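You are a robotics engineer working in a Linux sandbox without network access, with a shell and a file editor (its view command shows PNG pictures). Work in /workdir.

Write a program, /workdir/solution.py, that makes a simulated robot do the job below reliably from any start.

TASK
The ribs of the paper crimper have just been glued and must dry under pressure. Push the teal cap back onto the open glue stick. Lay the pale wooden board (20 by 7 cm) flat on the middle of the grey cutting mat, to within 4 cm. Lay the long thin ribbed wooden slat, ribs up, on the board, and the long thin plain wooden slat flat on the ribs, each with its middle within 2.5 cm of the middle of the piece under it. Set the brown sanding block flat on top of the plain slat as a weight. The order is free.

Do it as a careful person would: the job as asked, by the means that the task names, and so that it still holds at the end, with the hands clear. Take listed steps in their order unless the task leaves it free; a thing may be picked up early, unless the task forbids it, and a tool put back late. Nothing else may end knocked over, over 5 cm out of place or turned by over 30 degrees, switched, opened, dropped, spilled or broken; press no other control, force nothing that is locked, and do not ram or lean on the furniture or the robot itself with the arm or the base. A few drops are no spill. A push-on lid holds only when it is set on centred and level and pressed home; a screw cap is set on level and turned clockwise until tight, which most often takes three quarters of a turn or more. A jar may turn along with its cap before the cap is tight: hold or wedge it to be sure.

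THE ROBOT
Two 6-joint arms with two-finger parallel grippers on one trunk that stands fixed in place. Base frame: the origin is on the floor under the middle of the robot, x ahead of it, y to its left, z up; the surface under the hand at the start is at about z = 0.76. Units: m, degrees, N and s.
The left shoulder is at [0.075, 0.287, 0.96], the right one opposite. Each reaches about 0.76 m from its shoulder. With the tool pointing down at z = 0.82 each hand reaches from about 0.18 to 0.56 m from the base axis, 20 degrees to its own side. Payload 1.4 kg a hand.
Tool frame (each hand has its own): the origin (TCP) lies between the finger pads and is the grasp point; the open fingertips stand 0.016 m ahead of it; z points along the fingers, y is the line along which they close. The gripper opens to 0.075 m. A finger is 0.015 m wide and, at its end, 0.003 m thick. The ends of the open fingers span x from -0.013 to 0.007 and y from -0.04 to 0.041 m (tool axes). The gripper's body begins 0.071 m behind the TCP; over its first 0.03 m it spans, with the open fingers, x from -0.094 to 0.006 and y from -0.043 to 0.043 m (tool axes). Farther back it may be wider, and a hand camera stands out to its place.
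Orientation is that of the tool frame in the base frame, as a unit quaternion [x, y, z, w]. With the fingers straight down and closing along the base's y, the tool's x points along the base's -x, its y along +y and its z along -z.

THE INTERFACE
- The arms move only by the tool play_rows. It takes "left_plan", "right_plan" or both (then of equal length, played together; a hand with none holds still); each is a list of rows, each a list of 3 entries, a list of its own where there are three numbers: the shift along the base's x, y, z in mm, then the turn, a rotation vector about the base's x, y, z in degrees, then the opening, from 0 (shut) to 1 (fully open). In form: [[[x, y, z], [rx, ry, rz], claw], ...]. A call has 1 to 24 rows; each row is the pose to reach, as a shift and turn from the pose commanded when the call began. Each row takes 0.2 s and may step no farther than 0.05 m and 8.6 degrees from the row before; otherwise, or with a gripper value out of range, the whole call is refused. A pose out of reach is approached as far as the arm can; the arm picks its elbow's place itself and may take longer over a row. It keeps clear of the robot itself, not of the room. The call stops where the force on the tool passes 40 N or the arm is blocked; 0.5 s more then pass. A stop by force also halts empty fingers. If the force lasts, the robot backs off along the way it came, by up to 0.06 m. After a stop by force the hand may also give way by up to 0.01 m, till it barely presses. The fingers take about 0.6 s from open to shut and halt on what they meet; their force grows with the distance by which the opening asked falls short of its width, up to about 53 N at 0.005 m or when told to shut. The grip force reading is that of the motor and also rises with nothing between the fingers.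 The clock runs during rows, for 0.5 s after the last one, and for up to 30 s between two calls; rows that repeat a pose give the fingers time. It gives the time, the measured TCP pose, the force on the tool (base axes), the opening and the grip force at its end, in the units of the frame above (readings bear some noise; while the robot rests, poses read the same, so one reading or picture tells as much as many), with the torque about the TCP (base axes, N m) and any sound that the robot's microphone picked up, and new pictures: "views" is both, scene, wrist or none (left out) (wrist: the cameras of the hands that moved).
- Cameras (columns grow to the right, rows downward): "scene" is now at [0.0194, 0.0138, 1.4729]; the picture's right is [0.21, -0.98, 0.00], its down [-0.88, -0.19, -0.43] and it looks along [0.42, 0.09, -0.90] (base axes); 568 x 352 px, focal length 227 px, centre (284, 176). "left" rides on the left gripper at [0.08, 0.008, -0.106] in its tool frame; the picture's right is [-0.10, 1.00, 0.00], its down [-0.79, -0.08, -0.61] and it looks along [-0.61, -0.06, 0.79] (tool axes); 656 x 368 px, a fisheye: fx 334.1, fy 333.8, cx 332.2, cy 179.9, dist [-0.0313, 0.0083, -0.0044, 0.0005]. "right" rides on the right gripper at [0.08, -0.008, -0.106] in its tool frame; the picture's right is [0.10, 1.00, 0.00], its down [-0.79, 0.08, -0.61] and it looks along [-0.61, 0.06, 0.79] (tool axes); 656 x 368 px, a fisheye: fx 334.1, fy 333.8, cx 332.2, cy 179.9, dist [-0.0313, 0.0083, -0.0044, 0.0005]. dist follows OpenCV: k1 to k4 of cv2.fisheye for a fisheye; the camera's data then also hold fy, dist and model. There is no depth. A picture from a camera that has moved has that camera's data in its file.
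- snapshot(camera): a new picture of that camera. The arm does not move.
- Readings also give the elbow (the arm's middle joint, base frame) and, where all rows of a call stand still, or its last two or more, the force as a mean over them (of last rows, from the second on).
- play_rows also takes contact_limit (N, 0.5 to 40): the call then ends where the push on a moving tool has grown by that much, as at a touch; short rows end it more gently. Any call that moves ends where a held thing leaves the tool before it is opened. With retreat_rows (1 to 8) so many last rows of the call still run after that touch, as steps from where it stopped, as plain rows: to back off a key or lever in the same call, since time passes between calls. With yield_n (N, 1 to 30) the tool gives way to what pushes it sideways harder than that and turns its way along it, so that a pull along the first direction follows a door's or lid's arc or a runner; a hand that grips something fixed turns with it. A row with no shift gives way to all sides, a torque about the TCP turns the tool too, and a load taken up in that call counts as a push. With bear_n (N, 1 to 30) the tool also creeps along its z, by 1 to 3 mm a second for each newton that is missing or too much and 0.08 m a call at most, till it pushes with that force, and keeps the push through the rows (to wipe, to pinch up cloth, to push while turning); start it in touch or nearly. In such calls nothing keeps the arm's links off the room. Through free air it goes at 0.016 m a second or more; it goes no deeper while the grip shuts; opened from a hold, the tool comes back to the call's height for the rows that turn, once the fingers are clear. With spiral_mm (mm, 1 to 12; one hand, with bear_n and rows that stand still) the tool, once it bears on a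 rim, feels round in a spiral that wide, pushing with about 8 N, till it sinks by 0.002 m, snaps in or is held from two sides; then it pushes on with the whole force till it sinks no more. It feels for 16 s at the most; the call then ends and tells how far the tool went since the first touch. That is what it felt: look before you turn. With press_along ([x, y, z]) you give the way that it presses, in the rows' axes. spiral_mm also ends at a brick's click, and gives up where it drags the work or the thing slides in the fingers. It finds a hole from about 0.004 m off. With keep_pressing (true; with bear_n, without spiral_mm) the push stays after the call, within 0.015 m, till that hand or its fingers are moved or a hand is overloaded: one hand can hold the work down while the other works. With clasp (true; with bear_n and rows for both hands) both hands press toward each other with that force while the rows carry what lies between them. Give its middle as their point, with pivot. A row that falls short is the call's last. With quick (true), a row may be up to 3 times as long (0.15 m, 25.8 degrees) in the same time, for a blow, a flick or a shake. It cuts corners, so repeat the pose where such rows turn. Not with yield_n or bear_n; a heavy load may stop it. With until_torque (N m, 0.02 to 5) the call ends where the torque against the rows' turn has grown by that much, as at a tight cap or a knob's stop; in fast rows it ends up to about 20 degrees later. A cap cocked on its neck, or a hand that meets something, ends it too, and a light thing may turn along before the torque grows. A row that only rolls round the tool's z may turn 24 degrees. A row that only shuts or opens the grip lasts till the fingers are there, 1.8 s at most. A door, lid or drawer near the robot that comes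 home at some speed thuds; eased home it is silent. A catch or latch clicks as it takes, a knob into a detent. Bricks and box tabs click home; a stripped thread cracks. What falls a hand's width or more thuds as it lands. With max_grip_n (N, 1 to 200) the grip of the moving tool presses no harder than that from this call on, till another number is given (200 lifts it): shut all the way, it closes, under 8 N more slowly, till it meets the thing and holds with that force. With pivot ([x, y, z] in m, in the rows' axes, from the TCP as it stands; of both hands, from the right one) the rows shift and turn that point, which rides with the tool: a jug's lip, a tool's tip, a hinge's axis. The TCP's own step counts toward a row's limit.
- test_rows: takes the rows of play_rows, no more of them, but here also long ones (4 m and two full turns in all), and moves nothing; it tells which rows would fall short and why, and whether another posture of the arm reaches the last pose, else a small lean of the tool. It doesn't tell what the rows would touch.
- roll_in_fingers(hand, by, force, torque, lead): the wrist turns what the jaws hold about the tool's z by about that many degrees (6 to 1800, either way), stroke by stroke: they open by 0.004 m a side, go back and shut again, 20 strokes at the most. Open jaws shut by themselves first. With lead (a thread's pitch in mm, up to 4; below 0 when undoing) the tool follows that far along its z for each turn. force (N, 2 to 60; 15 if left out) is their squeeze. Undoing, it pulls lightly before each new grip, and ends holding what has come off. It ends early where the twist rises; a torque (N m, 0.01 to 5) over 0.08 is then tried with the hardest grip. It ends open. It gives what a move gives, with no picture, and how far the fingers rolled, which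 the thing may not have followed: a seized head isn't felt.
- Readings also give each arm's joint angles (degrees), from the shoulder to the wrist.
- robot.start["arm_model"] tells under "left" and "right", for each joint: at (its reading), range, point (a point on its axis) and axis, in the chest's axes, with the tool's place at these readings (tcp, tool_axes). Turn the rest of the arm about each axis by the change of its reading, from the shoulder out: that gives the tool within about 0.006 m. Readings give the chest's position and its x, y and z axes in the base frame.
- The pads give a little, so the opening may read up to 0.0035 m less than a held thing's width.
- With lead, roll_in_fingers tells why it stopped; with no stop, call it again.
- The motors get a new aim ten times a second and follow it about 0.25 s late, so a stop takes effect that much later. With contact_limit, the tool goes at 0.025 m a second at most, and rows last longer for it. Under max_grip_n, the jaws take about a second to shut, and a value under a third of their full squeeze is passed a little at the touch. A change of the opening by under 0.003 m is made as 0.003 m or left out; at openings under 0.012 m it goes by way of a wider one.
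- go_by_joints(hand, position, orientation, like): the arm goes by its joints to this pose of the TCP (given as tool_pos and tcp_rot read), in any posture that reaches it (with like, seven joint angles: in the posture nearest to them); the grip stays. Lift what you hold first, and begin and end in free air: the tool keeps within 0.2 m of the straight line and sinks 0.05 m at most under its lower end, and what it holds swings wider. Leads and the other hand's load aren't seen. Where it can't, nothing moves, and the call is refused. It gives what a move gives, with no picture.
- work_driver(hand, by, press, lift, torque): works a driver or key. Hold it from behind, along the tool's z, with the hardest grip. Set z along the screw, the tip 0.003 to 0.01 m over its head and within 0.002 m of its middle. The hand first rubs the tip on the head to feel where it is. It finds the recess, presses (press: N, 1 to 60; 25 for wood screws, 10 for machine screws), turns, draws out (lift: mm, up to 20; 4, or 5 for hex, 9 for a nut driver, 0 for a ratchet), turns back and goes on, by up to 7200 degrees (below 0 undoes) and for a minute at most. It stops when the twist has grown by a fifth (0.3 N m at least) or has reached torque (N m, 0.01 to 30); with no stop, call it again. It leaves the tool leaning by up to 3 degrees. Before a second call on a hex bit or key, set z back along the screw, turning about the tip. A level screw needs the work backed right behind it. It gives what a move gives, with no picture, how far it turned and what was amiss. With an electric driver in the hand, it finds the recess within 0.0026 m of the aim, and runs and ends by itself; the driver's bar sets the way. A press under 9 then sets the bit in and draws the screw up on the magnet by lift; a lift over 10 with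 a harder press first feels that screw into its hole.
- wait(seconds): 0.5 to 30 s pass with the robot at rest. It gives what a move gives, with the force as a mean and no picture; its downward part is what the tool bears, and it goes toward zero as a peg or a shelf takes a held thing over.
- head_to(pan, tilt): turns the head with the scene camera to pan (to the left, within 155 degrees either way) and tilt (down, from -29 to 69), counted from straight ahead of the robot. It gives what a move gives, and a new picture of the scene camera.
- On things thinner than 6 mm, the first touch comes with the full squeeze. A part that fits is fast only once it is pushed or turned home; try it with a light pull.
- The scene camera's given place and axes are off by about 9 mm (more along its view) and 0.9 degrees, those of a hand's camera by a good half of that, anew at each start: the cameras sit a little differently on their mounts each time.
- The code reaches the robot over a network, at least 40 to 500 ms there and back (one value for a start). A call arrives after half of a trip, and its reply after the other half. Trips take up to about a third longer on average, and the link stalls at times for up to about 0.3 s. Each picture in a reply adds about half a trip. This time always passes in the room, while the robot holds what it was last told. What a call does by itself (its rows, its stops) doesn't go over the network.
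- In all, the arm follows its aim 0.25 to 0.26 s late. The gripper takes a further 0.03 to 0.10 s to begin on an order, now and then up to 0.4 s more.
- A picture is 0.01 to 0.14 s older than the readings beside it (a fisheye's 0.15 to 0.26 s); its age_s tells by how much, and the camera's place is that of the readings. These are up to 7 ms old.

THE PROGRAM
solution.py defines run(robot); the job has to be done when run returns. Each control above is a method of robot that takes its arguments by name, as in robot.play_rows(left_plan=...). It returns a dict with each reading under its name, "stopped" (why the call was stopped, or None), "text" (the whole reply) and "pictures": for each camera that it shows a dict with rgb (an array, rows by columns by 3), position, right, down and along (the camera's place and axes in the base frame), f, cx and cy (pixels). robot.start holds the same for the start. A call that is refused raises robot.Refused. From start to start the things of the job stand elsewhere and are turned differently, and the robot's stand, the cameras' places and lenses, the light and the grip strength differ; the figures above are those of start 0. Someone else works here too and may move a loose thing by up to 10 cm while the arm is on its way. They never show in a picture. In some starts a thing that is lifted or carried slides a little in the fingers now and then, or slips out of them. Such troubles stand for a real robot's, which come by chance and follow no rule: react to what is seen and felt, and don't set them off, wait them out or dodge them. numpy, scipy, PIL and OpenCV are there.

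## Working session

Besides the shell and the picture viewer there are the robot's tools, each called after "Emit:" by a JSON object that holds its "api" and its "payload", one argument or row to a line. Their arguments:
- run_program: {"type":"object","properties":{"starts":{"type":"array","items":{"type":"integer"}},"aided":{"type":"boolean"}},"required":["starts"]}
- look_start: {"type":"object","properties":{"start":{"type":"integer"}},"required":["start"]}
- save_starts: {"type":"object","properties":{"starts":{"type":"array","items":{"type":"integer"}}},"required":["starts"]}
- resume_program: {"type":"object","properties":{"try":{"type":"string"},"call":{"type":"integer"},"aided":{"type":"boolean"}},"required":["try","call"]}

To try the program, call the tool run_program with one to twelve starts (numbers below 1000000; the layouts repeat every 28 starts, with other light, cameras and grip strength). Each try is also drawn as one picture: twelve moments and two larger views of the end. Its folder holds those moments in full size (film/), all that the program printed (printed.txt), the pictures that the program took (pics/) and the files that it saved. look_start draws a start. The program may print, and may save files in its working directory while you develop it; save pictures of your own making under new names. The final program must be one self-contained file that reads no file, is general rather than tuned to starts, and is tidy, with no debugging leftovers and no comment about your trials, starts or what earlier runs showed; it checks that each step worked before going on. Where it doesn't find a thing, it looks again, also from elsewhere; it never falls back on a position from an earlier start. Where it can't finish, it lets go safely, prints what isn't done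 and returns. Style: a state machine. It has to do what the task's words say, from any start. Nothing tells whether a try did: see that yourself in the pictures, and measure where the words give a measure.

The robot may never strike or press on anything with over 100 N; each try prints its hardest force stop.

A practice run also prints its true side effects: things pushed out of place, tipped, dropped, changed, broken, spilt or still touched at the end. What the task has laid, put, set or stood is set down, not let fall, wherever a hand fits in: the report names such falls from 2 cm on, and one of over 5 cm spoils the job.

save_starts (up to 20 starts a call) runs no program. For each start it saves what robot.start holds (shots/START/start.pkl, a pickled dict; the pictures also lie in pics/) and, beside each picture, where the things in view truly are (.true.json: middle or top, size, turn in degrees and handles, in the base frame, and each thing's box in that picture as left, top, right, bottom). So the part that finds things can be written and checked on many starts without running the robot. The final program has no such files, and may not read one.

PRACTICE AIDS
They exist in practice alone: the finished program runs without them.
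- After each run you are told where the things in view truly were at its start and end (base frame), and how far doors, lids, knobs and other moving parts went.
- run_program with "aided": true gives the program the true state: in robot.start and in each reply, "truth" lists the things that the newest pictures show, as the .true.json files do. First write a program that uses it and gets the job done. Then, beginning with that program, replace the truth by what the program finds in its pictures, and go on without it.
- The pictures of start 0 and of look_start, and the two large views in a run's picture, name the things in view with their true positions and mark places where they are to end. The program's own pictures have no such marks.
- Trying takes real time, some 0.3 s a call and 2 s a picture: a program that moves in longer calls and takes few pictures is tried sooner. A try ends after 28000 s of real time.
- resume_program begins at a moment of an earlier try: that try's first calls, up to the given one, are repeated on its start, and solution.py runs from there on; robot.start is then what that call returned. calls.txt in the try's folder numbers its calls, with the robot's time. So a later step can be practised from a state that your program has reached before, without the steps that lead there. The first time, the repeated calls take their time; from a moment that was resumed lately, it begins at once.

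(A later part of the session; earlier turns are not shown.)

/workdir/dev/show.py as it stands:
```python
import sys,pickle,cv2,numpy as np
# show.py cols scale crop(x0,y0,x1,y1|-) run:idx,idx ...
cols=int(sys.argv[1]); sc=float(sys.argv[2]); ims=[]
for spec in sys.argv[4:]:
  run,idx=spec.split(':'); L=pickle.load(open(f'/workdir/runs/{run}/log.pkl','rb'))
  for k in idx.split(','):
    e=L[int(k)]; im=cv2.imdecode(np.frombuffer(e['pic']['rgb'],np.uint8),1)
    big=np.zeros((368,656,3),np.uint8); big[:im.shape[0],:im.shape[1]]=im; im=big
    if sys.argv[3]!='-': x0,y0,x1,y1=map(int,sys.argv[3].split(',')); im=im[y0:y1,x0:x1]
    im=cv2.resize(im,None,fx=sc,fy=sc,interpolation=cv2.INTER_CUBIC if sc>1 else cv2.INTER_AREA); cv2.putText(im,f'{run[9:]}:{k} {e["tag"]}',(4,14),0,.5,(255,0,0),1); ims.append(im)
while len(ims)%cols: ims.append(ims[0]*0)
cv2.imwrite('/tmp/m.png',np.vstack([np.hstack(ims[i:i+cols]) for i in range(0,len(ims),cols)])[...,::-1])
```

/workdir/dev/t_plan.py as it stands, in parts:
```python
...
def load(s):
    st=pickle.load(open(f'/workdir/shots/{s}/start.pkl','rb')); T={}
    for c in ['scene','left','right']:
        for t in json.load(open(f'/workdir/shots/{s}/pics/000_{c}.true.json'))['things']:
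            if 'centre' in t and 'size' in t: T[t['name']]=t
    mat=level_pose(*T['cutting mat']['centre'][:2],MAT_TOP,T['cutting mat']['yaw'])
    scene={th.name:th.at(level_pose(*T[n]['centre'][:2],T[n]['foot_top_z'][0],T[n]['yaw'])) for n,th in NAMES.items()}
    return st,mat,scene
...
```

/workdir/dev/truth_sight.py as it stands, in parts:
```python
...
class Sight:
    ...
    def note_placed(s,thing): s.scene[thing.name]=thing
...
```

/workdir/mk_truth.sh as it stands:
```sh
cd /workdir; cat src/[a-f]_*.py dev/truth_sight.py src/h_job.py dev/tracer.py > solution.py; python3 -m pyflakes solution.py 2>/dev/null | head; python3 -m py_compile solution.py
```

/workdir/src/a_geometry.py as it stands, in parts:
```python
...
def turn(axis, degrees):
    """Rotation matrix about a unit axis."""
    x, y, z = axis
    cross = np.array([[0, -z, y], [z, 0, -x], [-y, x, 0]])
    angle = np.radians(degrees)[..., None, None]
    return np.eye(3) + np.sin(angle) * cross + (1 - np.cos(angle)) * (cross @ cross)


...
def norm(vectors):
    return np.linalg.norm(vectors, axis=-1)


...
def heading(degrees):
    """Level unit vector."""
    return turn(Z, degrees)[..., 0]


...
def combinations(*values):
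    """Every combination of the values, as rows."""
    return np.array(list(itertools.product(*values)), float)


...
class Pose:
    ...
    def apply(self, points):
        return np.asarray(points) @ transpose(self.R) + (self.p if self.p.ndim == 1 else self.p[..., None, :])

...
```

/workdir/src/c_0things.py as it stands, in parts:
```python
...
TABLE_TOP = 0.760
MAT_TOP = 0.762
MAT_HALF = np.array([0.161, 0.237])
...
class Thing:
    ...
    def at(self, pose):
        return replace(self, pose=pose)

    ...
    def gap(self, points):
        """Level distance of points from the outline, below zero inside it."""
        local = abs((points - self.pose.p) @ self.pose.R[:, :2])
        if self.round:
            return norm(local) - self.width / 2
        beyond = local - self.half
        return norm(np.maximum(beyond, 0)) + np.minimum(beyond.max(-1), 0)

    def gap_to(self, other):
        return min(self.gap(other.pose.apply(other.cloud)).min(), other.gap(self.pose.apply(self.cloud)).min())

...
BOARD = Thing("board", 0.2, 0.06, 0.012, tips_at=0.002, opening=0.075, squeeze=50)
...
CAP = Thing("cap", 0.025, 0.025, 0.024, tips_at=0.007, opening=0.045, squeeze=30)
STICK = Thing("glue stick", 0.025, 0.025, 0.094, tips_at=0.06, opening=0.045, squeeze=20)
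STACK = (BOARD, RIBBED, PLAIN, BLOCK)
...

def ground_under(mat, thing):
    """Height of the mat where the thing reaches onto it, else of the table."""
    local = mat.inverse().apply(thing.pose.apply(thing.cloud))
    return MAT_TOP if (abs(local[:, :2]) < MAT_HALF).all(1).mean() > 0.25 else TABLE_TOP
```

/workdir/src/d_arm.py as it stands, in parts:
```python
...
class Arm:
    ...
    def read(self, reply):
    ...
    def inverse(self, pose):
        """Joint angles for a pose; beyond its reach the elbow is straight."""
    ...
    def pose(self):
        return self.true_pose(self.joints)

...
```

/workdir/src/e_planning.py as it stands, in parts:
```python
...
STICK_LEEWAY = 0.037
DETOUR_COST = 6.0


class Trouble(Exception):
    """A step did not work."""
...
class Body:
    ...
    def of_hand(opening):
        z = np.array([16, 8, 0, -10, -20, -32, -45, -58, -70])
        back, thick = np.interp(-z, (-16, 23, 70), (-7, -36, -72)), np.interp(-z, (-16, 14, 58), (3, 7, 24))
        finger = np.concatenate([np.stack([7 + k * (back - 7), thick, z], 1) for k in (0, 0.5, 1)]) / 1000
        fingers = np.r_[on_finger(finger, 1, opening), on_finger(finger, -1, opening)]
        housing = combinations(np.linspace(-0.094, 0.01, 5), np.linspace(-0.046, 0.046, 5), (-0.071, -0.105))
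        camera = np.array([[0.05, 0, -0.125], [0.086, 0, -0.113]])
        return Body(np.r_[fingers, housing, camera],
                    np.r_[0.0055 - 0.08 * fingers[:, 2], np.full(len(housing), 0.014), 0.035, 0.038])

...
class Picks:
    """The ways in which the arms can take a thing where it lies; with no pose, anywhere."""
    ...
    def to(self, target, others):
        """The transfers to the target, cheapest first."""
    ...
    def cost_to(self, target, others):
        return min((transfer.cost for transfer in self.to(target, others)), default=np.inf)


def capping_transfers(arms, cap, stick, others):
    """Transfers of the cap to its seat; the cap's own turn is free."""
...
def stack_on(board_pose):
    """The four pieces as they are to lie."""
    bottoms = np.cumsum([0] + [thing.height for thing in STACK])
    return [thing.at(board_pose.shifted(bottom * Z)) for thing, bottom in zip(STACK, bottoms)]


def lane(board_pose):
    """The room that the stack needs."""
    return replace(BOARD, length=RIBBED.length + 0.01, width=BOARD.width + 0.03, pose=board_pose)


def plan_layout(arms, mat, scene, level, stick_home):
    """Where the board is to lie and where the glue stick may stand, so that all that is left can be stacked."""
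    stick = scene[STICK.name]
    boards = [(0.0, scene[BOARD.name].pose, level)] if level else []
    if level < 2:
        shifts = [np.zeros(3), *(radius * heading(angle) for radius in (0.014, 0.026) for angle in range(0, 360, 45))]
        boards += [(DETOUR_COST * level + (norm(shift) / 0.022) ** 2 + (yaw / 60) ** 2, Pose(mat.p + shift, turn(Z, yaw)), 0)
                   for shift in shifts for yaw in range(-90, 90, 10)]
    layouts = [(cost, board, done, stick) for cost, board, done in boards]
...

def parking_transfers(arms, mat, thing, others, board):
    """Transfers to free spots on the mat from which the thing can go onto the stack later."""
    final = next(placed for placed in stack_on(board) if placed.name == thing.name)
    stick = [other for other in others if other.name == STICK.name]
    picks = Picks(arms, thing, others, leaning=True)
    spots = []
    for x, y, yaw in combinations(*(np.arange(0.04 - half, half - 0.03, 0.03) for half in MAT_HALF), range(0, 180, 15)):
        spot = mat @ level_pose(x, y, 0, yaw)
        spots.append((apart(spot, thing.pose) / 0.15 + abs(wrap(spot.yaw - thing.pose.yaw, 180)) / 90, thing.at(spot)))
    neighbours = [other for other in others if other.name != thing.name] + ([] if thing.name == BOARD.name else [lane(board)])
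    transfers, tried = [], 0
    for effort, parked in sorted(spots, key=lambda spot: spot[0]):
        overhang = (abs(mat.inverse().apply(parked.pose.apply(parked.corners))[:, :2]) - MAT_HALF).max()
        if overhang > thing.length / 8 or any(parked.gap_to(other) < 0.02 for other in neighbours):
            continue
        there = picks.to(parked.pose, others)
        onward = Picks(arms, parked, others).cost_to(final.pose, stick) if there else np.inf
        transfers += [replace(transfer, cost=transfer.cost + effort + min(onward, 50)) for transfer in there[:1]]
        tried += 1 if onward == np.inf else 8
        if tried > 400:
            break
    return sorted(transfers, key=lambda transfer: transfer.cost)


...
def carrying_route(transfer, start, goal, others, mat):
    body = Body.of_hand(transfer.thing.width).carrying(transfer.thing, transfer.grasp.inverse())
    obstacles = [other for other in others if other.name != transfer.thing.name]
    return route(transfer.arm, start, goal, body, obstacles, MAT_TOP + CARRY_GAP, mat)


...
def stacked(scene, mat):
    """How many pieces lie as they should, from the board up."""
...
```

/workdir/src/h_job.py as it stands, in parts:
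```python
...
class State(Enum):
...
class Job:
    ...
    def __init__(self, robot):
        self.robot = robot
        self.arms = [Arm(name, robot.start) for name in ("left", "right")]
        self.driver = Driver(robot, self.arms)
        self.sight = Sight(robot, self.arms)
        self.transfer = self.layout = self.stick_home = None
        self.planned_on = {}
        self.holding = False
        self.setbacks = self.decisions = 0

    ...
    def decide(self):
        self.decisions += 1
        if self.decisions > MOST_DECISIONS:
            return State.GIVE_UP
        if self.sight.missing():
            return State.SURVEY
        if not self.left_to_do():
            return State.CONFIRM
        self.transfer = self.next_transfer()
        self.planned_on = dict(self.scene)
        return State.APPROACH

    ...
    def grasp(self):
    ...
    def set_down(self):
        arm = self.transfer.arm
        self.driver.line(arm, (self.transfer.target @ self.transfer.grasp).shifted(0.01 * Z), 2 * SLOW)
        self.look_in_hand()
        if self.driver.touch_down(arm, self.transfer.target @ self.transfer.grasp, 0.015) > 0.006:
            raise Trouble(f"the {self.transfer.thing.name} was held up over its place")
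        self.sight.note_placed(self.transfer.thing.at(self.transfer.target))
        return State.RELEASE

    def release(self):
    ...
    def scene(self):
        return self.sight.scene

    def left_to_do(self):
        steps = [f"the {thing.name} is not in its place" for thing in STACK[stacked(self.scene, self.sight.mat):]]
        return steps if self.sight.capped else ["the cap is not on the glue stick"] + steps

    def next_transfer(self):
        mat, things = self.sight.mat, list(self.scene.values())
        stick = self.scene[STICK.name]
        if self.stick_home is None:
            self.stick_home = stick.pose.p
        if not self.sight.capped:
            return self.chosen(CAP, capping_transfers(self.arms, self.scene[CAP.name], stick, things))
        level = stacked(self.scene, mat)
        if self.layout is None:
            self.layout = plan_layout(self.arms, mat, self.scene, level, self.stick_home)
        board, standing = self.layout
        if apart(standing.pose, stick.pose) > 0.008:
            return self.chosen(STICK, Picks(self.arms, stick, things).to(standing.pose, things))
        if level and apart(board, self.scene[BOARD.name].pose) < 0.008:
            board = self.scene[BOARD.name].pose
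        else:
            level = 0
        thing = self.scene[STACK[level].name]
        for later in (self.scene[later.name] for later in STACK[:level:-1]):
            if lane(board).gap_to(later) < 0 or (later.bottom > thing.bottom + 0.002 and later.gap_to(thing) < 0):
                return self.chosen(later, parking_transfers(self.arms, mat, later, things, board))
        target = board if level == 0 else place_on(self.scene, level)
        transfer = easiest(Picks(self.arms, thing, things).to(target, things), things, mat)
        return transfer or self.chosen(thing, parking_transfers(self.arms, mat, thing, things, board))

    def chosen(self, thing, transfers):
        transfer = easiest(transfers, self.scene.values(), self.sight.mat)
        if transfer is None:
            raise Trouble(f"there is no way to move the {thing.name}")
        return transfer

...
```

View /tmp/m.png

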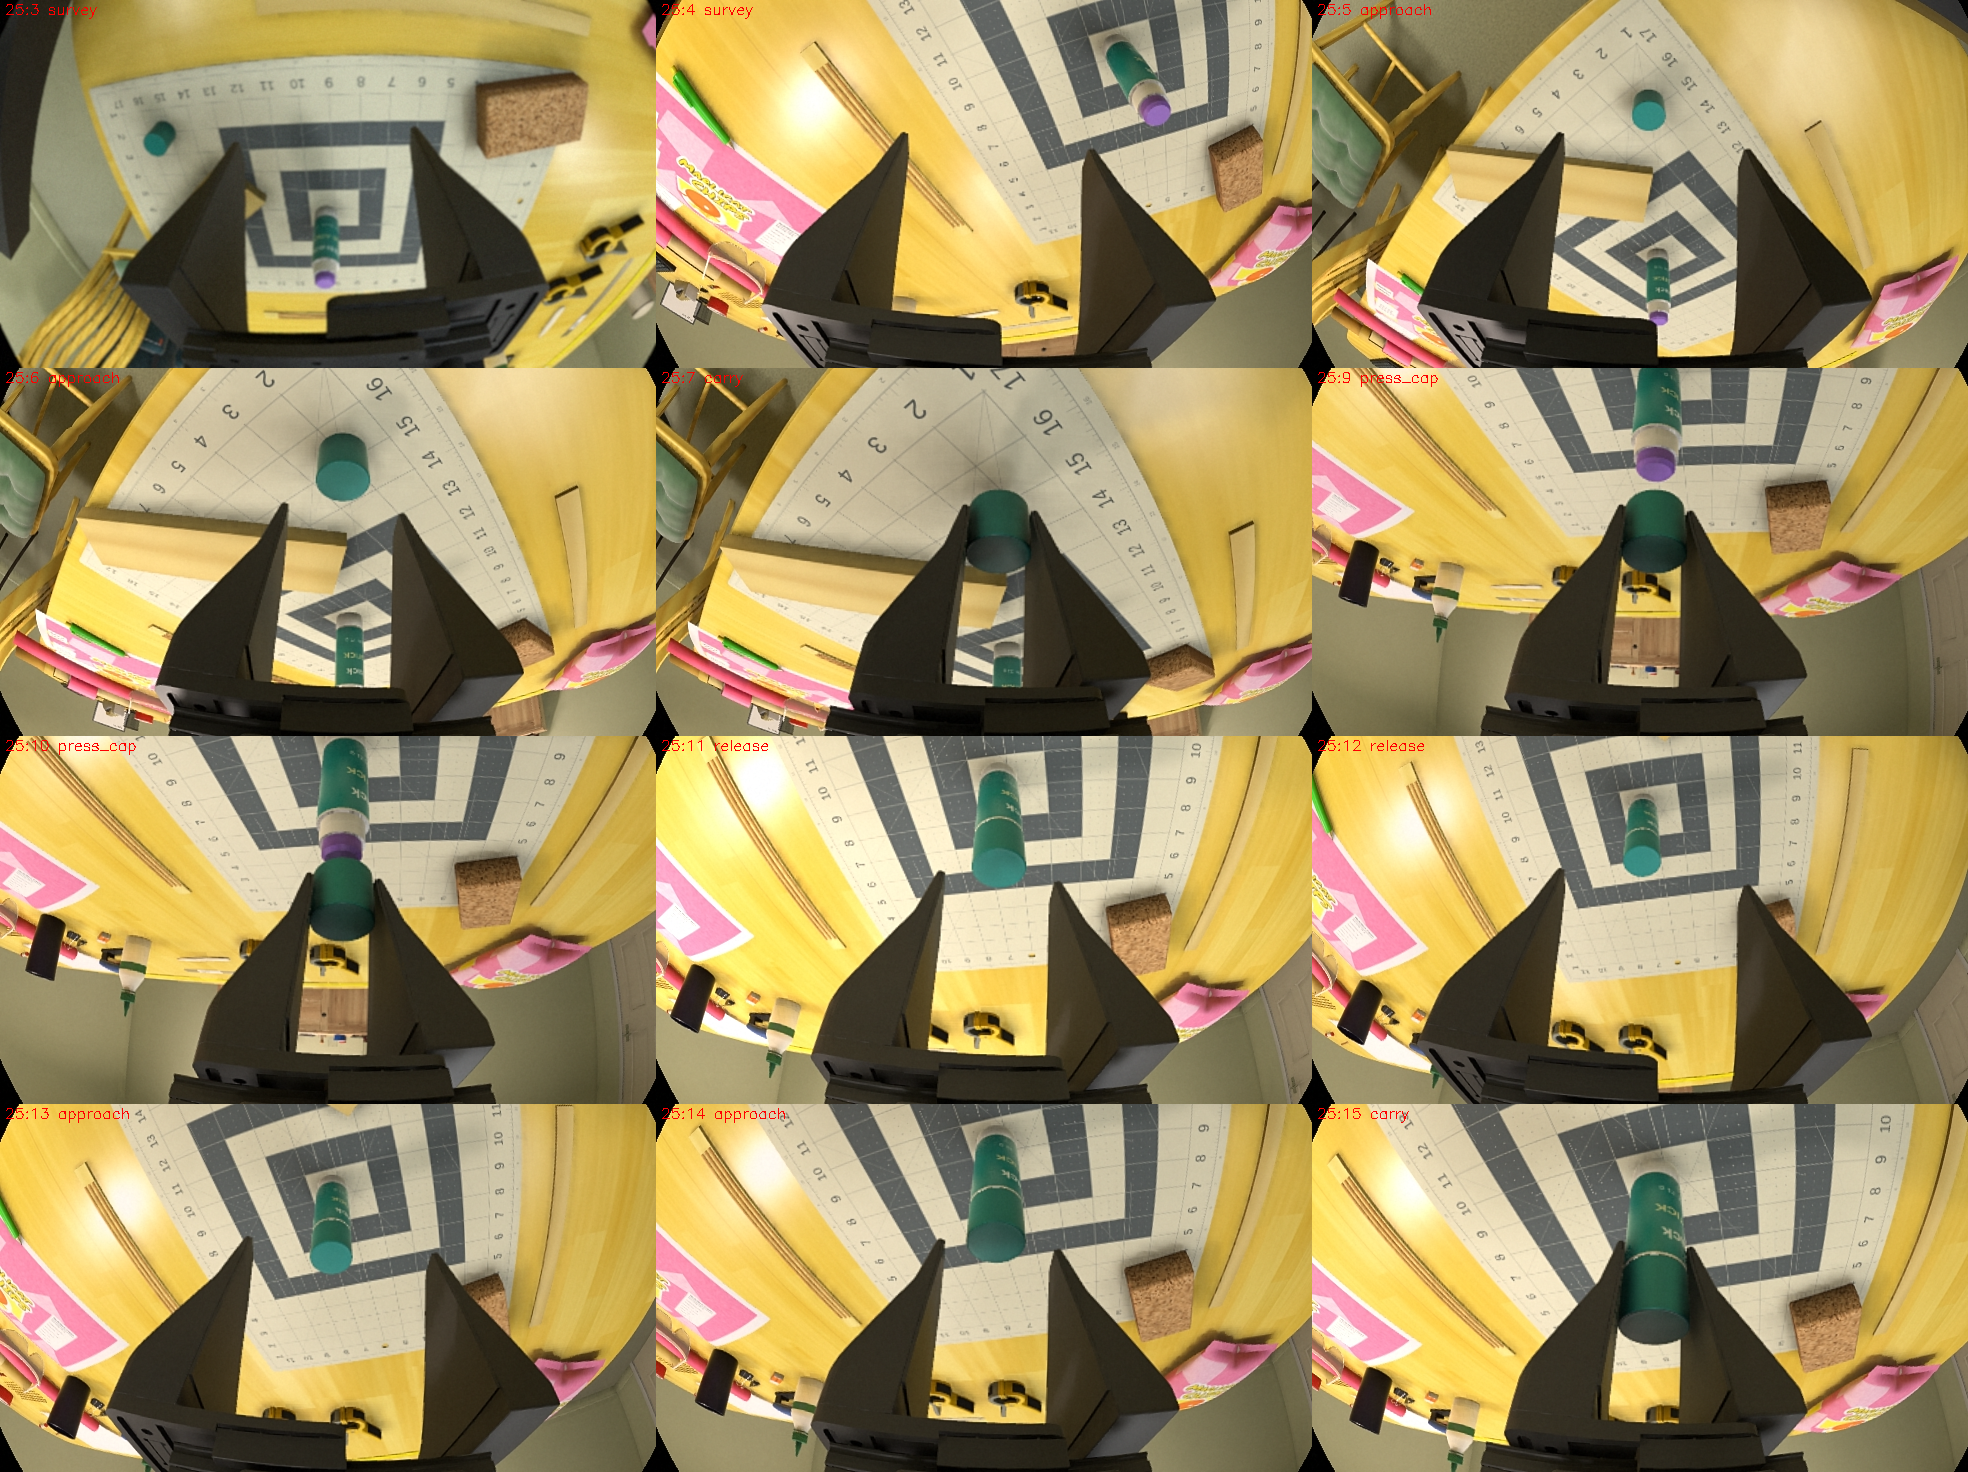

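```bash
cd /workdir && python3 - <<'E'
import pickle
L=pickle.load(open('runs/012_start25/log.pkl','rb'))
print([(i,e['tag'][:3],e['cam'][0],e.get('held') and e['held'][0][:3]) for i,e in enumerate(L)][15:])
E
python3 dev/show.py 3 1 - 012_start25:28,29,31,33,34,35,36,38,40,41,45,47
```

```text
[(15, 'car', 'r', 'glu'), (16, 'car', 'r', 'glu'), (17, 'set', 'r', 'glu'), (18, 'rel', 'r', None), (19, 'rel', 'r', None), (20, 'app', 'r', None), (21, 'app', 'r', None), (22, 'car', 'r', 'boa'), (23, 'car', 'r', 'boa'), (24, 'set', 'r', 'boa'), (25, 'rel', 'r', None), (26, 'rel', 'r', None), (27, 'app', 'r', None), (28, 'app', 'r', None), (29, 'car', 'r', 'rib'), (30, 'car', 'r', 'rib'), (31, 'set', 'r', 'rib'), (32, 'rel', 'r', None), (33, 'rel', 'r', None), (34, 'app', 'l', None), (35, 'app', 'l', None), (36, 'car', 'l', 'pla'), (37, 'car', 'l', 'pla'), (38, 'set', 'l', 'pla'), (39, 'rel', 'l', None), (40, 'rel', 'l', None), (41, 'app', 'l', None), (42, 'app', 'l', None), (43, 'car', 'l', 'san'), (44, 'car', 'l', 'san'), (45, 'set', 'l', 'san'), (46, 'rel', 'l', None), (47, 'rel', 'l', None), (48, 'sur', 's', None)]
```

View /tmp/m.png

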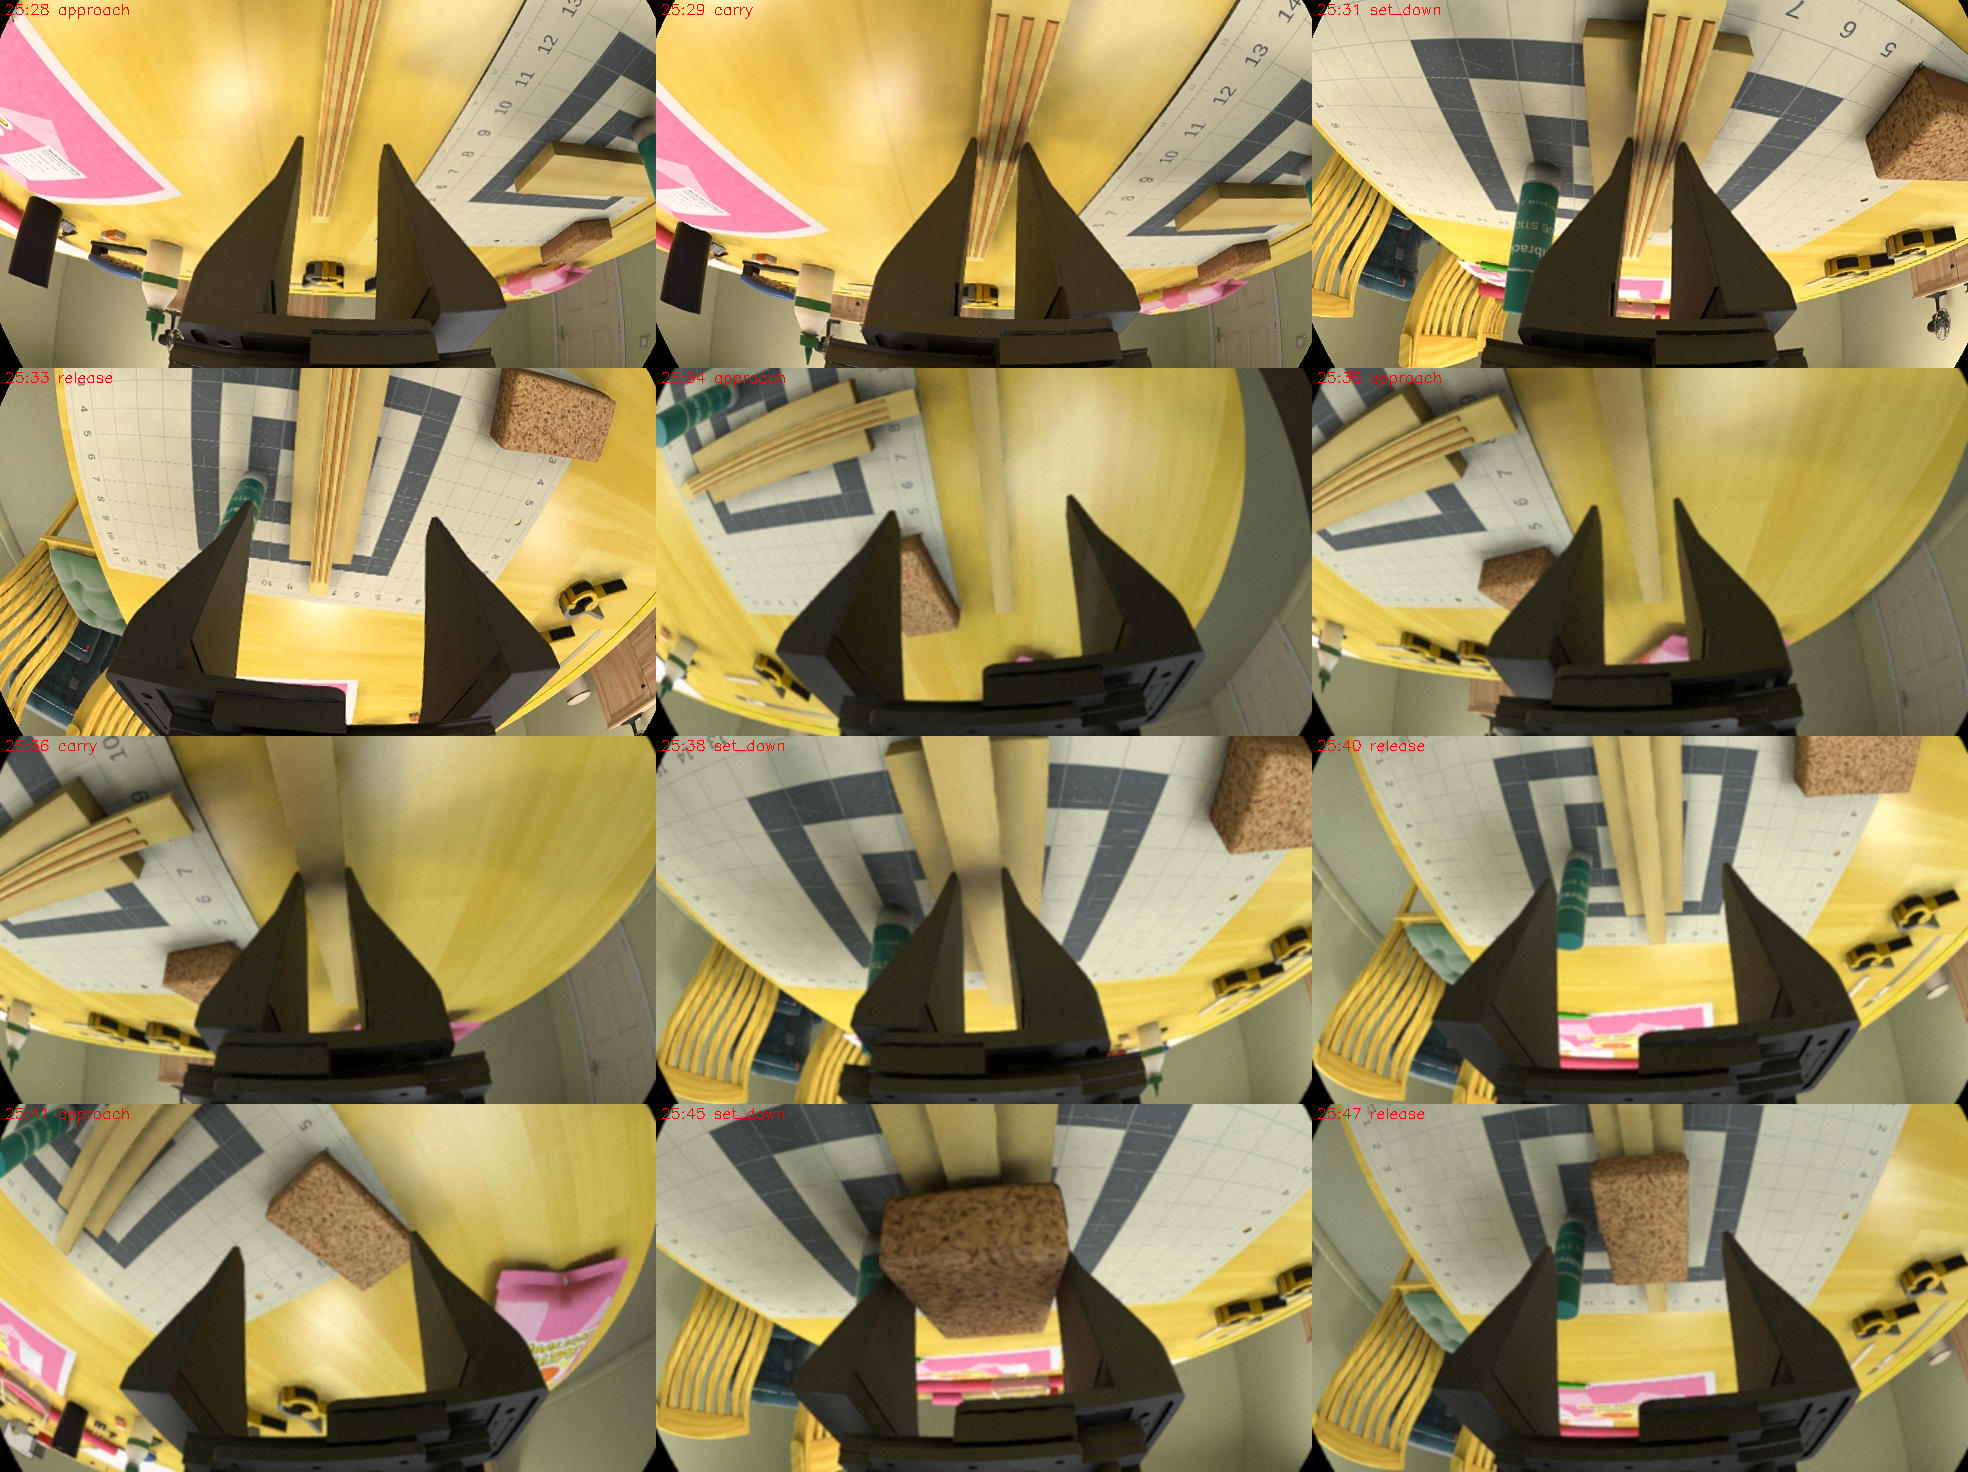

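```bash
cd /workdir && sed -i 's/^TILTS = .*/TILTS = (0, 8, 14, 20, 25, 30, 35, 40, 45)/; s/0.014), 0.035, 0.038\])/0.014), 0.03, 0.032])/' src/e_planning.py && (OMP_NUM_THREADS=1 python3 dev/t_plan.py $(seq 0 2 27) > /tmp/p0.txt & OMP_NUM_THREADS=1 python3 dev/t_plan.py $(seq 1 2 27) > /tmp/p1.txt; wait); sort -n /tmp/p0.txt /tmp/p1.txt | sed 's/ l-\?0 / /g; s/cap:[^|]*| //; s/ribbed :/R:/g; s/plain s:/P:/g; s/sanding:/S:/g; s/board:/B:/g; s/ c[0-9.]*//g'
```

```text
0 [yaw 10 off 0 4s] | B:r t14 o29 h116 | R:r t30 o-6 h54 | P:l t14 o-3 h52 | S:l t14 o-3 h42 11s
1 [yaw -80 off 14 6s] | B:r t20 o-37 h22 | R:r t40 o-81 h52 | P:l t30 o53 h52 | S:l t30 o-6 h42 13s
2 [yaw 0 off 0 4s] | B:r t20 o-4 h22 | R:r t20 o-4 h34 | P:r t14 o-18 h60 | S:l t20 o-4 h42 12s
3 [yaw -10 off 14 11s] | B:r t20 o-4 h22 | R:r t20 o-34 h34 | P:l t14 o-18 h39 | *stage S:l t14 l6 o-3 h22 | S:l t25 o-5 h66 21s
4 [yaw 20 off 0 5s] | B:r t25 o-21 h22 | R:r t20 o-34 h34 | P:r t20 o-49 h52 | S:l t25 o-25 h118 14s
5 [yaw -20 off 0 4s] | B:r t14 o-3 h22 | R:r t25 o-35 h34 | P:r t14 o-3 h39 | S:l t25 o-5 h42 12s
6 [yaw -50 off 14 4s] | B:r t8 o46 h22 | R:r t14 o-18 h34 | P:r t14 o-3 h39 | S:r t25 o-5 h42 15s
7 [yaw 0 off 0 6s] | B:r t25 o-5 h22 | R:r t30 o-65 h34 | P:r t20 o-19 h39 | S:l t30 o-6 h42 13s
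8 [yaw -10 off 26 10s] | *glue st:r t20 o-0 h22 | *park S:l t25 o-5 h22 | B:l t40 o-56 h125 | R:r t30 o-65 h116 | P:l t14 o-18 h52 | S:l t14 o-3 h42 23s
9 [yaw -10 off 0 4s] | B:r t25 o-5 h22 | R:r t45 o-126 h34 | P:l t14 o-18 h52 | S:l t25 o-5 h47 12s
10 [yaw -10 off 14 5s] | B:r t25 o-5 h116 | R:r t30 o-139 h54 | P:l t14 o-3 h52 | S:l t20 o-4 h42 13s
11 [yaw -10 off 26 4s] | B:r t8 o-2 h25 | R:r t35 o-80 h34 | P:l t14 o-18 h52 | S:l t20 o-4 h42 12s
12 [yaw 0 off 0 4s] | *park S:l t-0 l6 o-21 h22 | B:r t14 o-3 h22 | R:r t30 o-65 h34 | P:l t14 o-18 h39 | S:l t20 o-4 h42 15s
13 [yaw 20 off 0 4s] | *park S:l t14 o-3 h22 | B:r t14 o-3 h22 | R:r t30 o-95 h34 | P:l t14 o11 h39 | S:l t14 o-3 h42 17s
14 [yaw 20 off 14 12s] | B:r t20 o-4 h22 | R:r t45 o-126 h34 | P:l t25 o10 h52 | *stage S:l t14 l13 o-3 h22 | S:l t25 o-5 h42 20s
15 [yaw 0 off 0 4s] | B:r t20 o-21 h22 | R:r t40 o-111 h34 | P:l t25 o-49 h116 | S:l t20 o-4 h42 12s
16 [yaw 10 off 26 11s] | *glue st:r t20 o-4 h22 | B:r t14 o-3 h22 | R:r t35 o-80 h34 | P:r t14 o-18 h103 | S:l t40 o-27 h73 21s
17 [yaw 0 off 0 7s] | B:r t14 o-3 h22 | R:r t35 o-51 h34 | P:l t25 o-35 h49 | S:l t30 o-6 h49 16s
18 [yaw 0 off 0 4s] | *park S:l t14 o-3 h22 | B:r t14 o-3 h22 | R:r t20 o-19 h34 | P:r t14 o-18 h53 | S:l t20 o-4 h42 15s
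19 [yaw -10 off 14 7s] | B:r t8 o-2 h22 | R:r t30 o-124 h34 | P:l t20 o10 h116 | S:l t20 o16 h116 16s
20 [yaw -50 off 0 4s] | B:l t20 o-4 h29 | R:r t14 o-3 h34 | P:l t14 o-18 h57 | S:l t25 o-5 h42 13s
21 [yaw 60 off 14 13s] | *park S:l t14 l-13 o-3 h71 | B:r t30 o-22 h22 | R:r t40 o-96 h34 | P:r t30 o-50 h116 | S:r t25 o-25 h42 24s
22 [yaw 20 off 0 5s] | B:r t14 o-3 h22 | R:r t40 o-81 h34 | P:l t20 o-4 h52 | S:l t20 o-4 h42 13s
23 [yaw 0 off 0 4s] | B:r t20 o-4 h22 | R:r t30 o-50 h34 | P:r t14 o-3 h39 | S:l t20 o-4 h42 13s
24 [yaw 20 off 14 4s] | B:r t14 o29 h22 | R:r t14 o-18 h34 | P:l t14 o-3 h52 | S:l t8 o-2 h42 14s
25 [yaw -40 off 26 8s] | *glue st:r t14 o-0 h22 | B:r t30 o-38 h22 | R:r t25 o-64 h42 | P:r t14 o-48 h52 | S:l t35 o-27 h42 20s
26 [yaw -20 off 14 5s] | B:r t14 o-3 h22 | R:r t35 o-51 h34 | P:l t14 o-18 h39 | S:l t45 o-28 h86 16s
27 [yaw 20 off 14 4s] | B:r t14 o-52 h22 | R:r t35 o-125 h34 | P:l t20 o-19 h52 | S:l t25 o-5 h42 15s
```

```bash
cd /workdir && python3 - <<'E'
s=open('src/e_planning.py').read()
a=s.index('def plan_layout'); b=s.index('def parking_transfers')
new='''def stick_spots(mat, stick, home, board, loose):
    """Where the glue stick might stand while the stack is built, with the cost of taking it there and home."""
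    along, across = board.R[:, 0], board.R[:, 1] * np.sign((home - board.p) @ board.R[:, 1])
    spots = [(0.0, stick)]
    shifts = [(1, STICK_LEEWAY * across)] + [(2, 0.12 * across + ahead * along) for ahead in (0, -0.07, 0.07)]
    for transfers, shift in shifts:
        standing = stick.at(Pose(home + shift, stick.pose.R))
        if on_mat(mat, standing.pose.p, 0.015) and all(standing.gap_to(thing) > 0.01 for thing in loose):
            spots.append((transfers * DETOUR_COST, standing))
    room_at_home = lane(board).gap(home + STICK_LEEWAY * across) > 0.005
    return spots[:3] if room_at_home else []


def plan_layout(arms, mat, scene, level, stick_home):
    """Where the board is to lie and where the glue stick is to stand, so that all that is left can be stacked."""
    stick = scene[STICK.name]
    boards = [(0.0, scene[BOARD.name].pose, level)] if level else []
    if level < 2:
        shifts = [np.zeros(3), *(radius * heading(angle) for radius in (0.014, 0.026) for angle in range(0, 360, 45))]
        boards += [(DETOUR_COST * level + (norm(shift) / 0.022) ** 2 + (yaw / 60) ** 2, Pose(mat.p + shift, turn(Z, yaw)), 0)
                   for shift in shifts for yaw in range(-90, 90, 10)]
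    layouts = []
    for cost, board, done in boards:
        cost += DETOUR_COST / 2 * sum(lane(board).gap_to(scene[thing.name]) < 0 for thing in STACK[max(done, 1):])
        layouts += [(cost + more, board, done, standing)
                    for more, standing in stick_spots(mat, stick, stick_home, board, [scene[thing.name] for thing in STACK])]
    direct = [Picks(arms, scene[thing.name], [stick]) for thing in STACK]
    regrasped = [Picks(arms, thing, []) for thing in STACK]
    least = [min([DETOUR_COST] + [cost.min() for _, _, cost in picks.options]) for picks in direct]
    rated, bound = [], np.inf
    for cost, board, done, standing in sorted(layouts, key=lambda layout: layout[0]):
        cost, obstacle, moves = cost + sum(least[done:]), [replace(standing, length=0.031, width=0.031)], []
        for k, placed in list(enumerate(stack_on(board)))[done:]:
            if cost < bound:
                transfers = direct[k].to(placed.pose, obstacle)
                step = transfers[0].cost if transfers else np.inf
                if step > DETOUR_COST + least[k]:
                    step = min(step, DETOUR_COST + least[k] + regrasped[k].cost_to(placed.pose, obstacle))
                cost += step - least[k]
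                moves += transfers[:1]
        if cost < bound:
            rated.append((cost, board, standing, moves))
            bound = min(bound, cost + CLIMB_COST)
    best, best_cost = None, np.inf
    for cost, board, standing, moves in sorted(rated, key=lambda layout: layout[0])[:30]:
        for move in moves:
            if cost < best_cost and climbs(move, standing, mat):
                cost += CLIMB_COST
        if cost < best_cost:
            best, best_cost = (board, standing), cost
    if best is None:
        raise Trouble("there is no way to build the stack")
    return best


def climbs(transfer, stick, mat):
    """Whether the thing would have to be carried over the glue stick."""
    way, cost = carrying_route(transfer, transfer.thing.pose @ transfer.grasp, transfer.target @ transfer.grasp, [stick], mat)
    return cost == np.inf or (way @ transfer.grasp.inverse()).p[:, 2].max() > MAT_TOP + 0.07


def homing_transfers(arms, stick, home, others):
    """Transfers that take the glue stick back to where it stood, or as near as there is room."""
    picks, transfers = Picks(arms, stick, others), []
    for radius, angle in [(0, 0), *combinations((0.02, STICK_LEEWAY), range(0, 360, 30))]:
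        target = Pose(home + radius * heading(angle), stick.pose.R)
        transfers += [replace(transfer, cost=transfer.cost + radius / 0.03) for transfer in picks.to(target, others)[:1]]
    return sorted(transfers, key=lambda transfer: transfer.cost)


'''
s=s[:a]+new+s[b:]
s=s.replace('DETOUR_COST = 6.0\n','DETOUR_COST = 6.0\nCLIMB_COST = 4.0\n')
open('src/e_planning.py','w').write(s)
s=open('src/c_0things.py').read()
a=s.index('def ground_under')
s=s[:a]+'''def on_mat(mat, points, margin=0.0):
    return (abs((points - mat.p) @ mat.R[:, :2]) < MAT_HALF - margin).all(-1)


def ground_under(mat, thing):
    """Height of the mat where the thing reaches onto it, else of the table."""
    return MAT_TOP if on_mat(mat, thing.pose.apply(thing.cloud)).mean() > 0.25 else TABLE_TOP


'''
open('src/c_0things.py','w').write(s)
E
cat > dev/plan_all.sh <<'E'
cd /workdir; (OMP_NUM_THREADS=1 python3 dev/t_plan.py $(seq 0 2 27) > /tmp/p0.txt & OMP_NUM_THREADS=1 python3 dev/t_plan.py $(seq 1 2 27) > /tmp/p1.txt; wait); sort -n /tmp/p0.txt /tmp/p1.txt | sed 's/ l-\?0 / /g; s/cap:[^|]*| //; s/ribbed :/R:/g; s/plain s:/P:/g; s/sanding:/S:/g; s/board:/B:/g; s/ c[0-9.]*//g'
E
sh dev/plan_all.sh | grep -E '\*|h1[0-9][0-9]|h[789][0-9]|FAIL'
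```

```text
0 [yaw -40 off 0 15s] | *park S:l t14 o-3 h22 | B:r t8 o-2 h25 | R:r t25 o-35 h42 | P:l t14 o-18 h52 | S:l t14 o-3 h42 31s
3 [yaw 0 off 14 24s] | B:r t20 o-4 h22 | R:r t20 o-34 h34 | P:l t20 o-19 h39 | *stage S:l t14 l6 o-3 h22 | S:l t30 o-6 h79 38s
8 [yaw 10 off 0 27s] | *glue st:r t25 o-1 h22 | *park S:l t25 o-5 h22 | B:r t20 o-21 h22 | R:r t30 o-65 h120 | P:l t14 o-33 h54 | S:l t20 o-4 h42 39s
12 [yaw 0 off 0 16s] | *park S:l t-0 l6 o-21 h22 | B:r t14 o-3 h22 | R:r t30 o-65 h34 | P:l t14 o-18 h39 | S:l t20 o-4 h42 29s
13 [yaw 30 off 0 14s] | *park S:l t14 o-3 h22 | B:r t14 o-3 h22 | R:r t35 o-80 h34 | P:l t14 o11 h39 | S:l t14 o-3 h42 27s
14 [yaw 20 off 26 18s] | B:r t20 o-4 h22 | R:r t45 o-126 h34 | P:l t25 o-5 h52 | *stage S:l t14 l13 o-3 h22 | S:l t25 o-5 h42 27s
15 [yaw 0 off 0 25s] | B:r t20 o-21 h22 | R:r t40 o-111 h34 | P:l t25 o-49 h116 | S:l t20 o-4 h42 31s
16 [yaw -30 off 14 29s] | *glue st:l t30 o-1 h22 | B:r t14 o-3 h22 | R:r t35 o-80 h34 | P:r t14 o-18 h52 | S:l t25 o-5 h42 37s
18 [yaw 0 off 0 15s] | *park S:l t14 o-3 h22 | B:r t14 o-3 h22 | R:r t20 o-19 h34 | P:r t14 o-18 h53 | S:l t20 o-4 h42 24s
19 [yaw -10 off 26 26s] | *glue st:l t14 o-2 h22 | B:r t14 o-3 h22 | R:r t30 o-50 h34 | P:l t14 o-18 h39 | *stage S:l t-0 l-6 o-1 h22 | S:l t20 o-4 h53 37s
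21 [yaw 10 off 14 25s] | *glue st:l t14 o-1 h22 | *park S:l t30 l-6 o-6 h49 | B:r t20 o-4 h22 | R:r t40 o-96 h34 | P:l t20 o-19 h112 | S:l t30 o-6 h79 36s
25 [yaw -20 off 26 14s] | *glue st:r t14 o-0 h22 | B:r t30 o-38 h23 | R:r t25 o-64 h42 | P:r t20 o-49 h66 | S:l t35 o-27 h42 24s
26 [yaw -20 off 14 30s] | B:r t14 o-3 h22 | R:r t35 o-51 h34 | P:l t14 o-18 h39 | S:l t45 o-28 h86 37s
27 [yaw 30 off 14 17s] | *park S:l t14 o-3 h22 | B:r t14 o-3 h22 | R:r t40 o-111 h34 | P:l t14 o-18 h52 | S:l t14 o-3 h42 27s
```

```bash
cd /workdir && python3 - <<'E'
s=open('src/h_job.py').read()
s=s.replace('''        return steps if self.sight.capped else ["the cap is not on the glue stick"] + steps
''','''        if not self.sight.capped:
            steps.insert(0, "the cap is not on the glue stick")
        if STICK.name in self.scene and norm(self.scene[STICK.name].pose.p - self.stick_home) > 0.045:
            steps.append("the glue stick is not back in its place")
        return steps

    def watch_stick(self):
        """The glue stick belongs where it stood, or where someone else has put it."""
        place = self.scene[STICK.name].pose.p
        if self.stick_home is None or norm(place - self.stick_left_at) > 0.02:
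            self.stick_home, self.layout = place, None
        self.stick_left_at = place
''')
s=s.replace('''        if self.stick_home is None:
            self.stick_home = stick.pose.p
        if not self.sight.capped:
            return self.chosen(CAP, capping_transfers(self.arms, self.scene[CAP.name], stick, things))
        level = stacked(self.scene, mat)
''','''        if not self.sight.capped:
            return self.chosen(CAP, capping_transfers(self.arms, self.scene[CAP.name], stick, things))
        level = stacked(self.scene, mat)
        if level == len(STACK):
            return self.chosen(STICK, homing_transfers(self.arms, stick, self.stick_home, things))
''')
s=s.replace('''            return State.SURVEY
        if not self.left_to_do():''','''            return State.SURVEY
        self.watch_stick()
        if not self.left_to_do():''')
s=s.replace("self.transfer = self.layout = self.stick_home = None","self.transfer = self.layout = self.stick_home = self.stick_left_at = None")
s=s.replace('''        self.sight.note_placed(self.transfer.thing.at(self.transfer.target))
''','''        self.sight.note_placed(self.transfer.thing.at(self.transfer.target))
        self.stick_left_at = self.scene[STICK.name].pose.p
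''')
open('src/h_job.py','w').write(s)
E
sh mk_truth.sh
```

```text
(no output)
```

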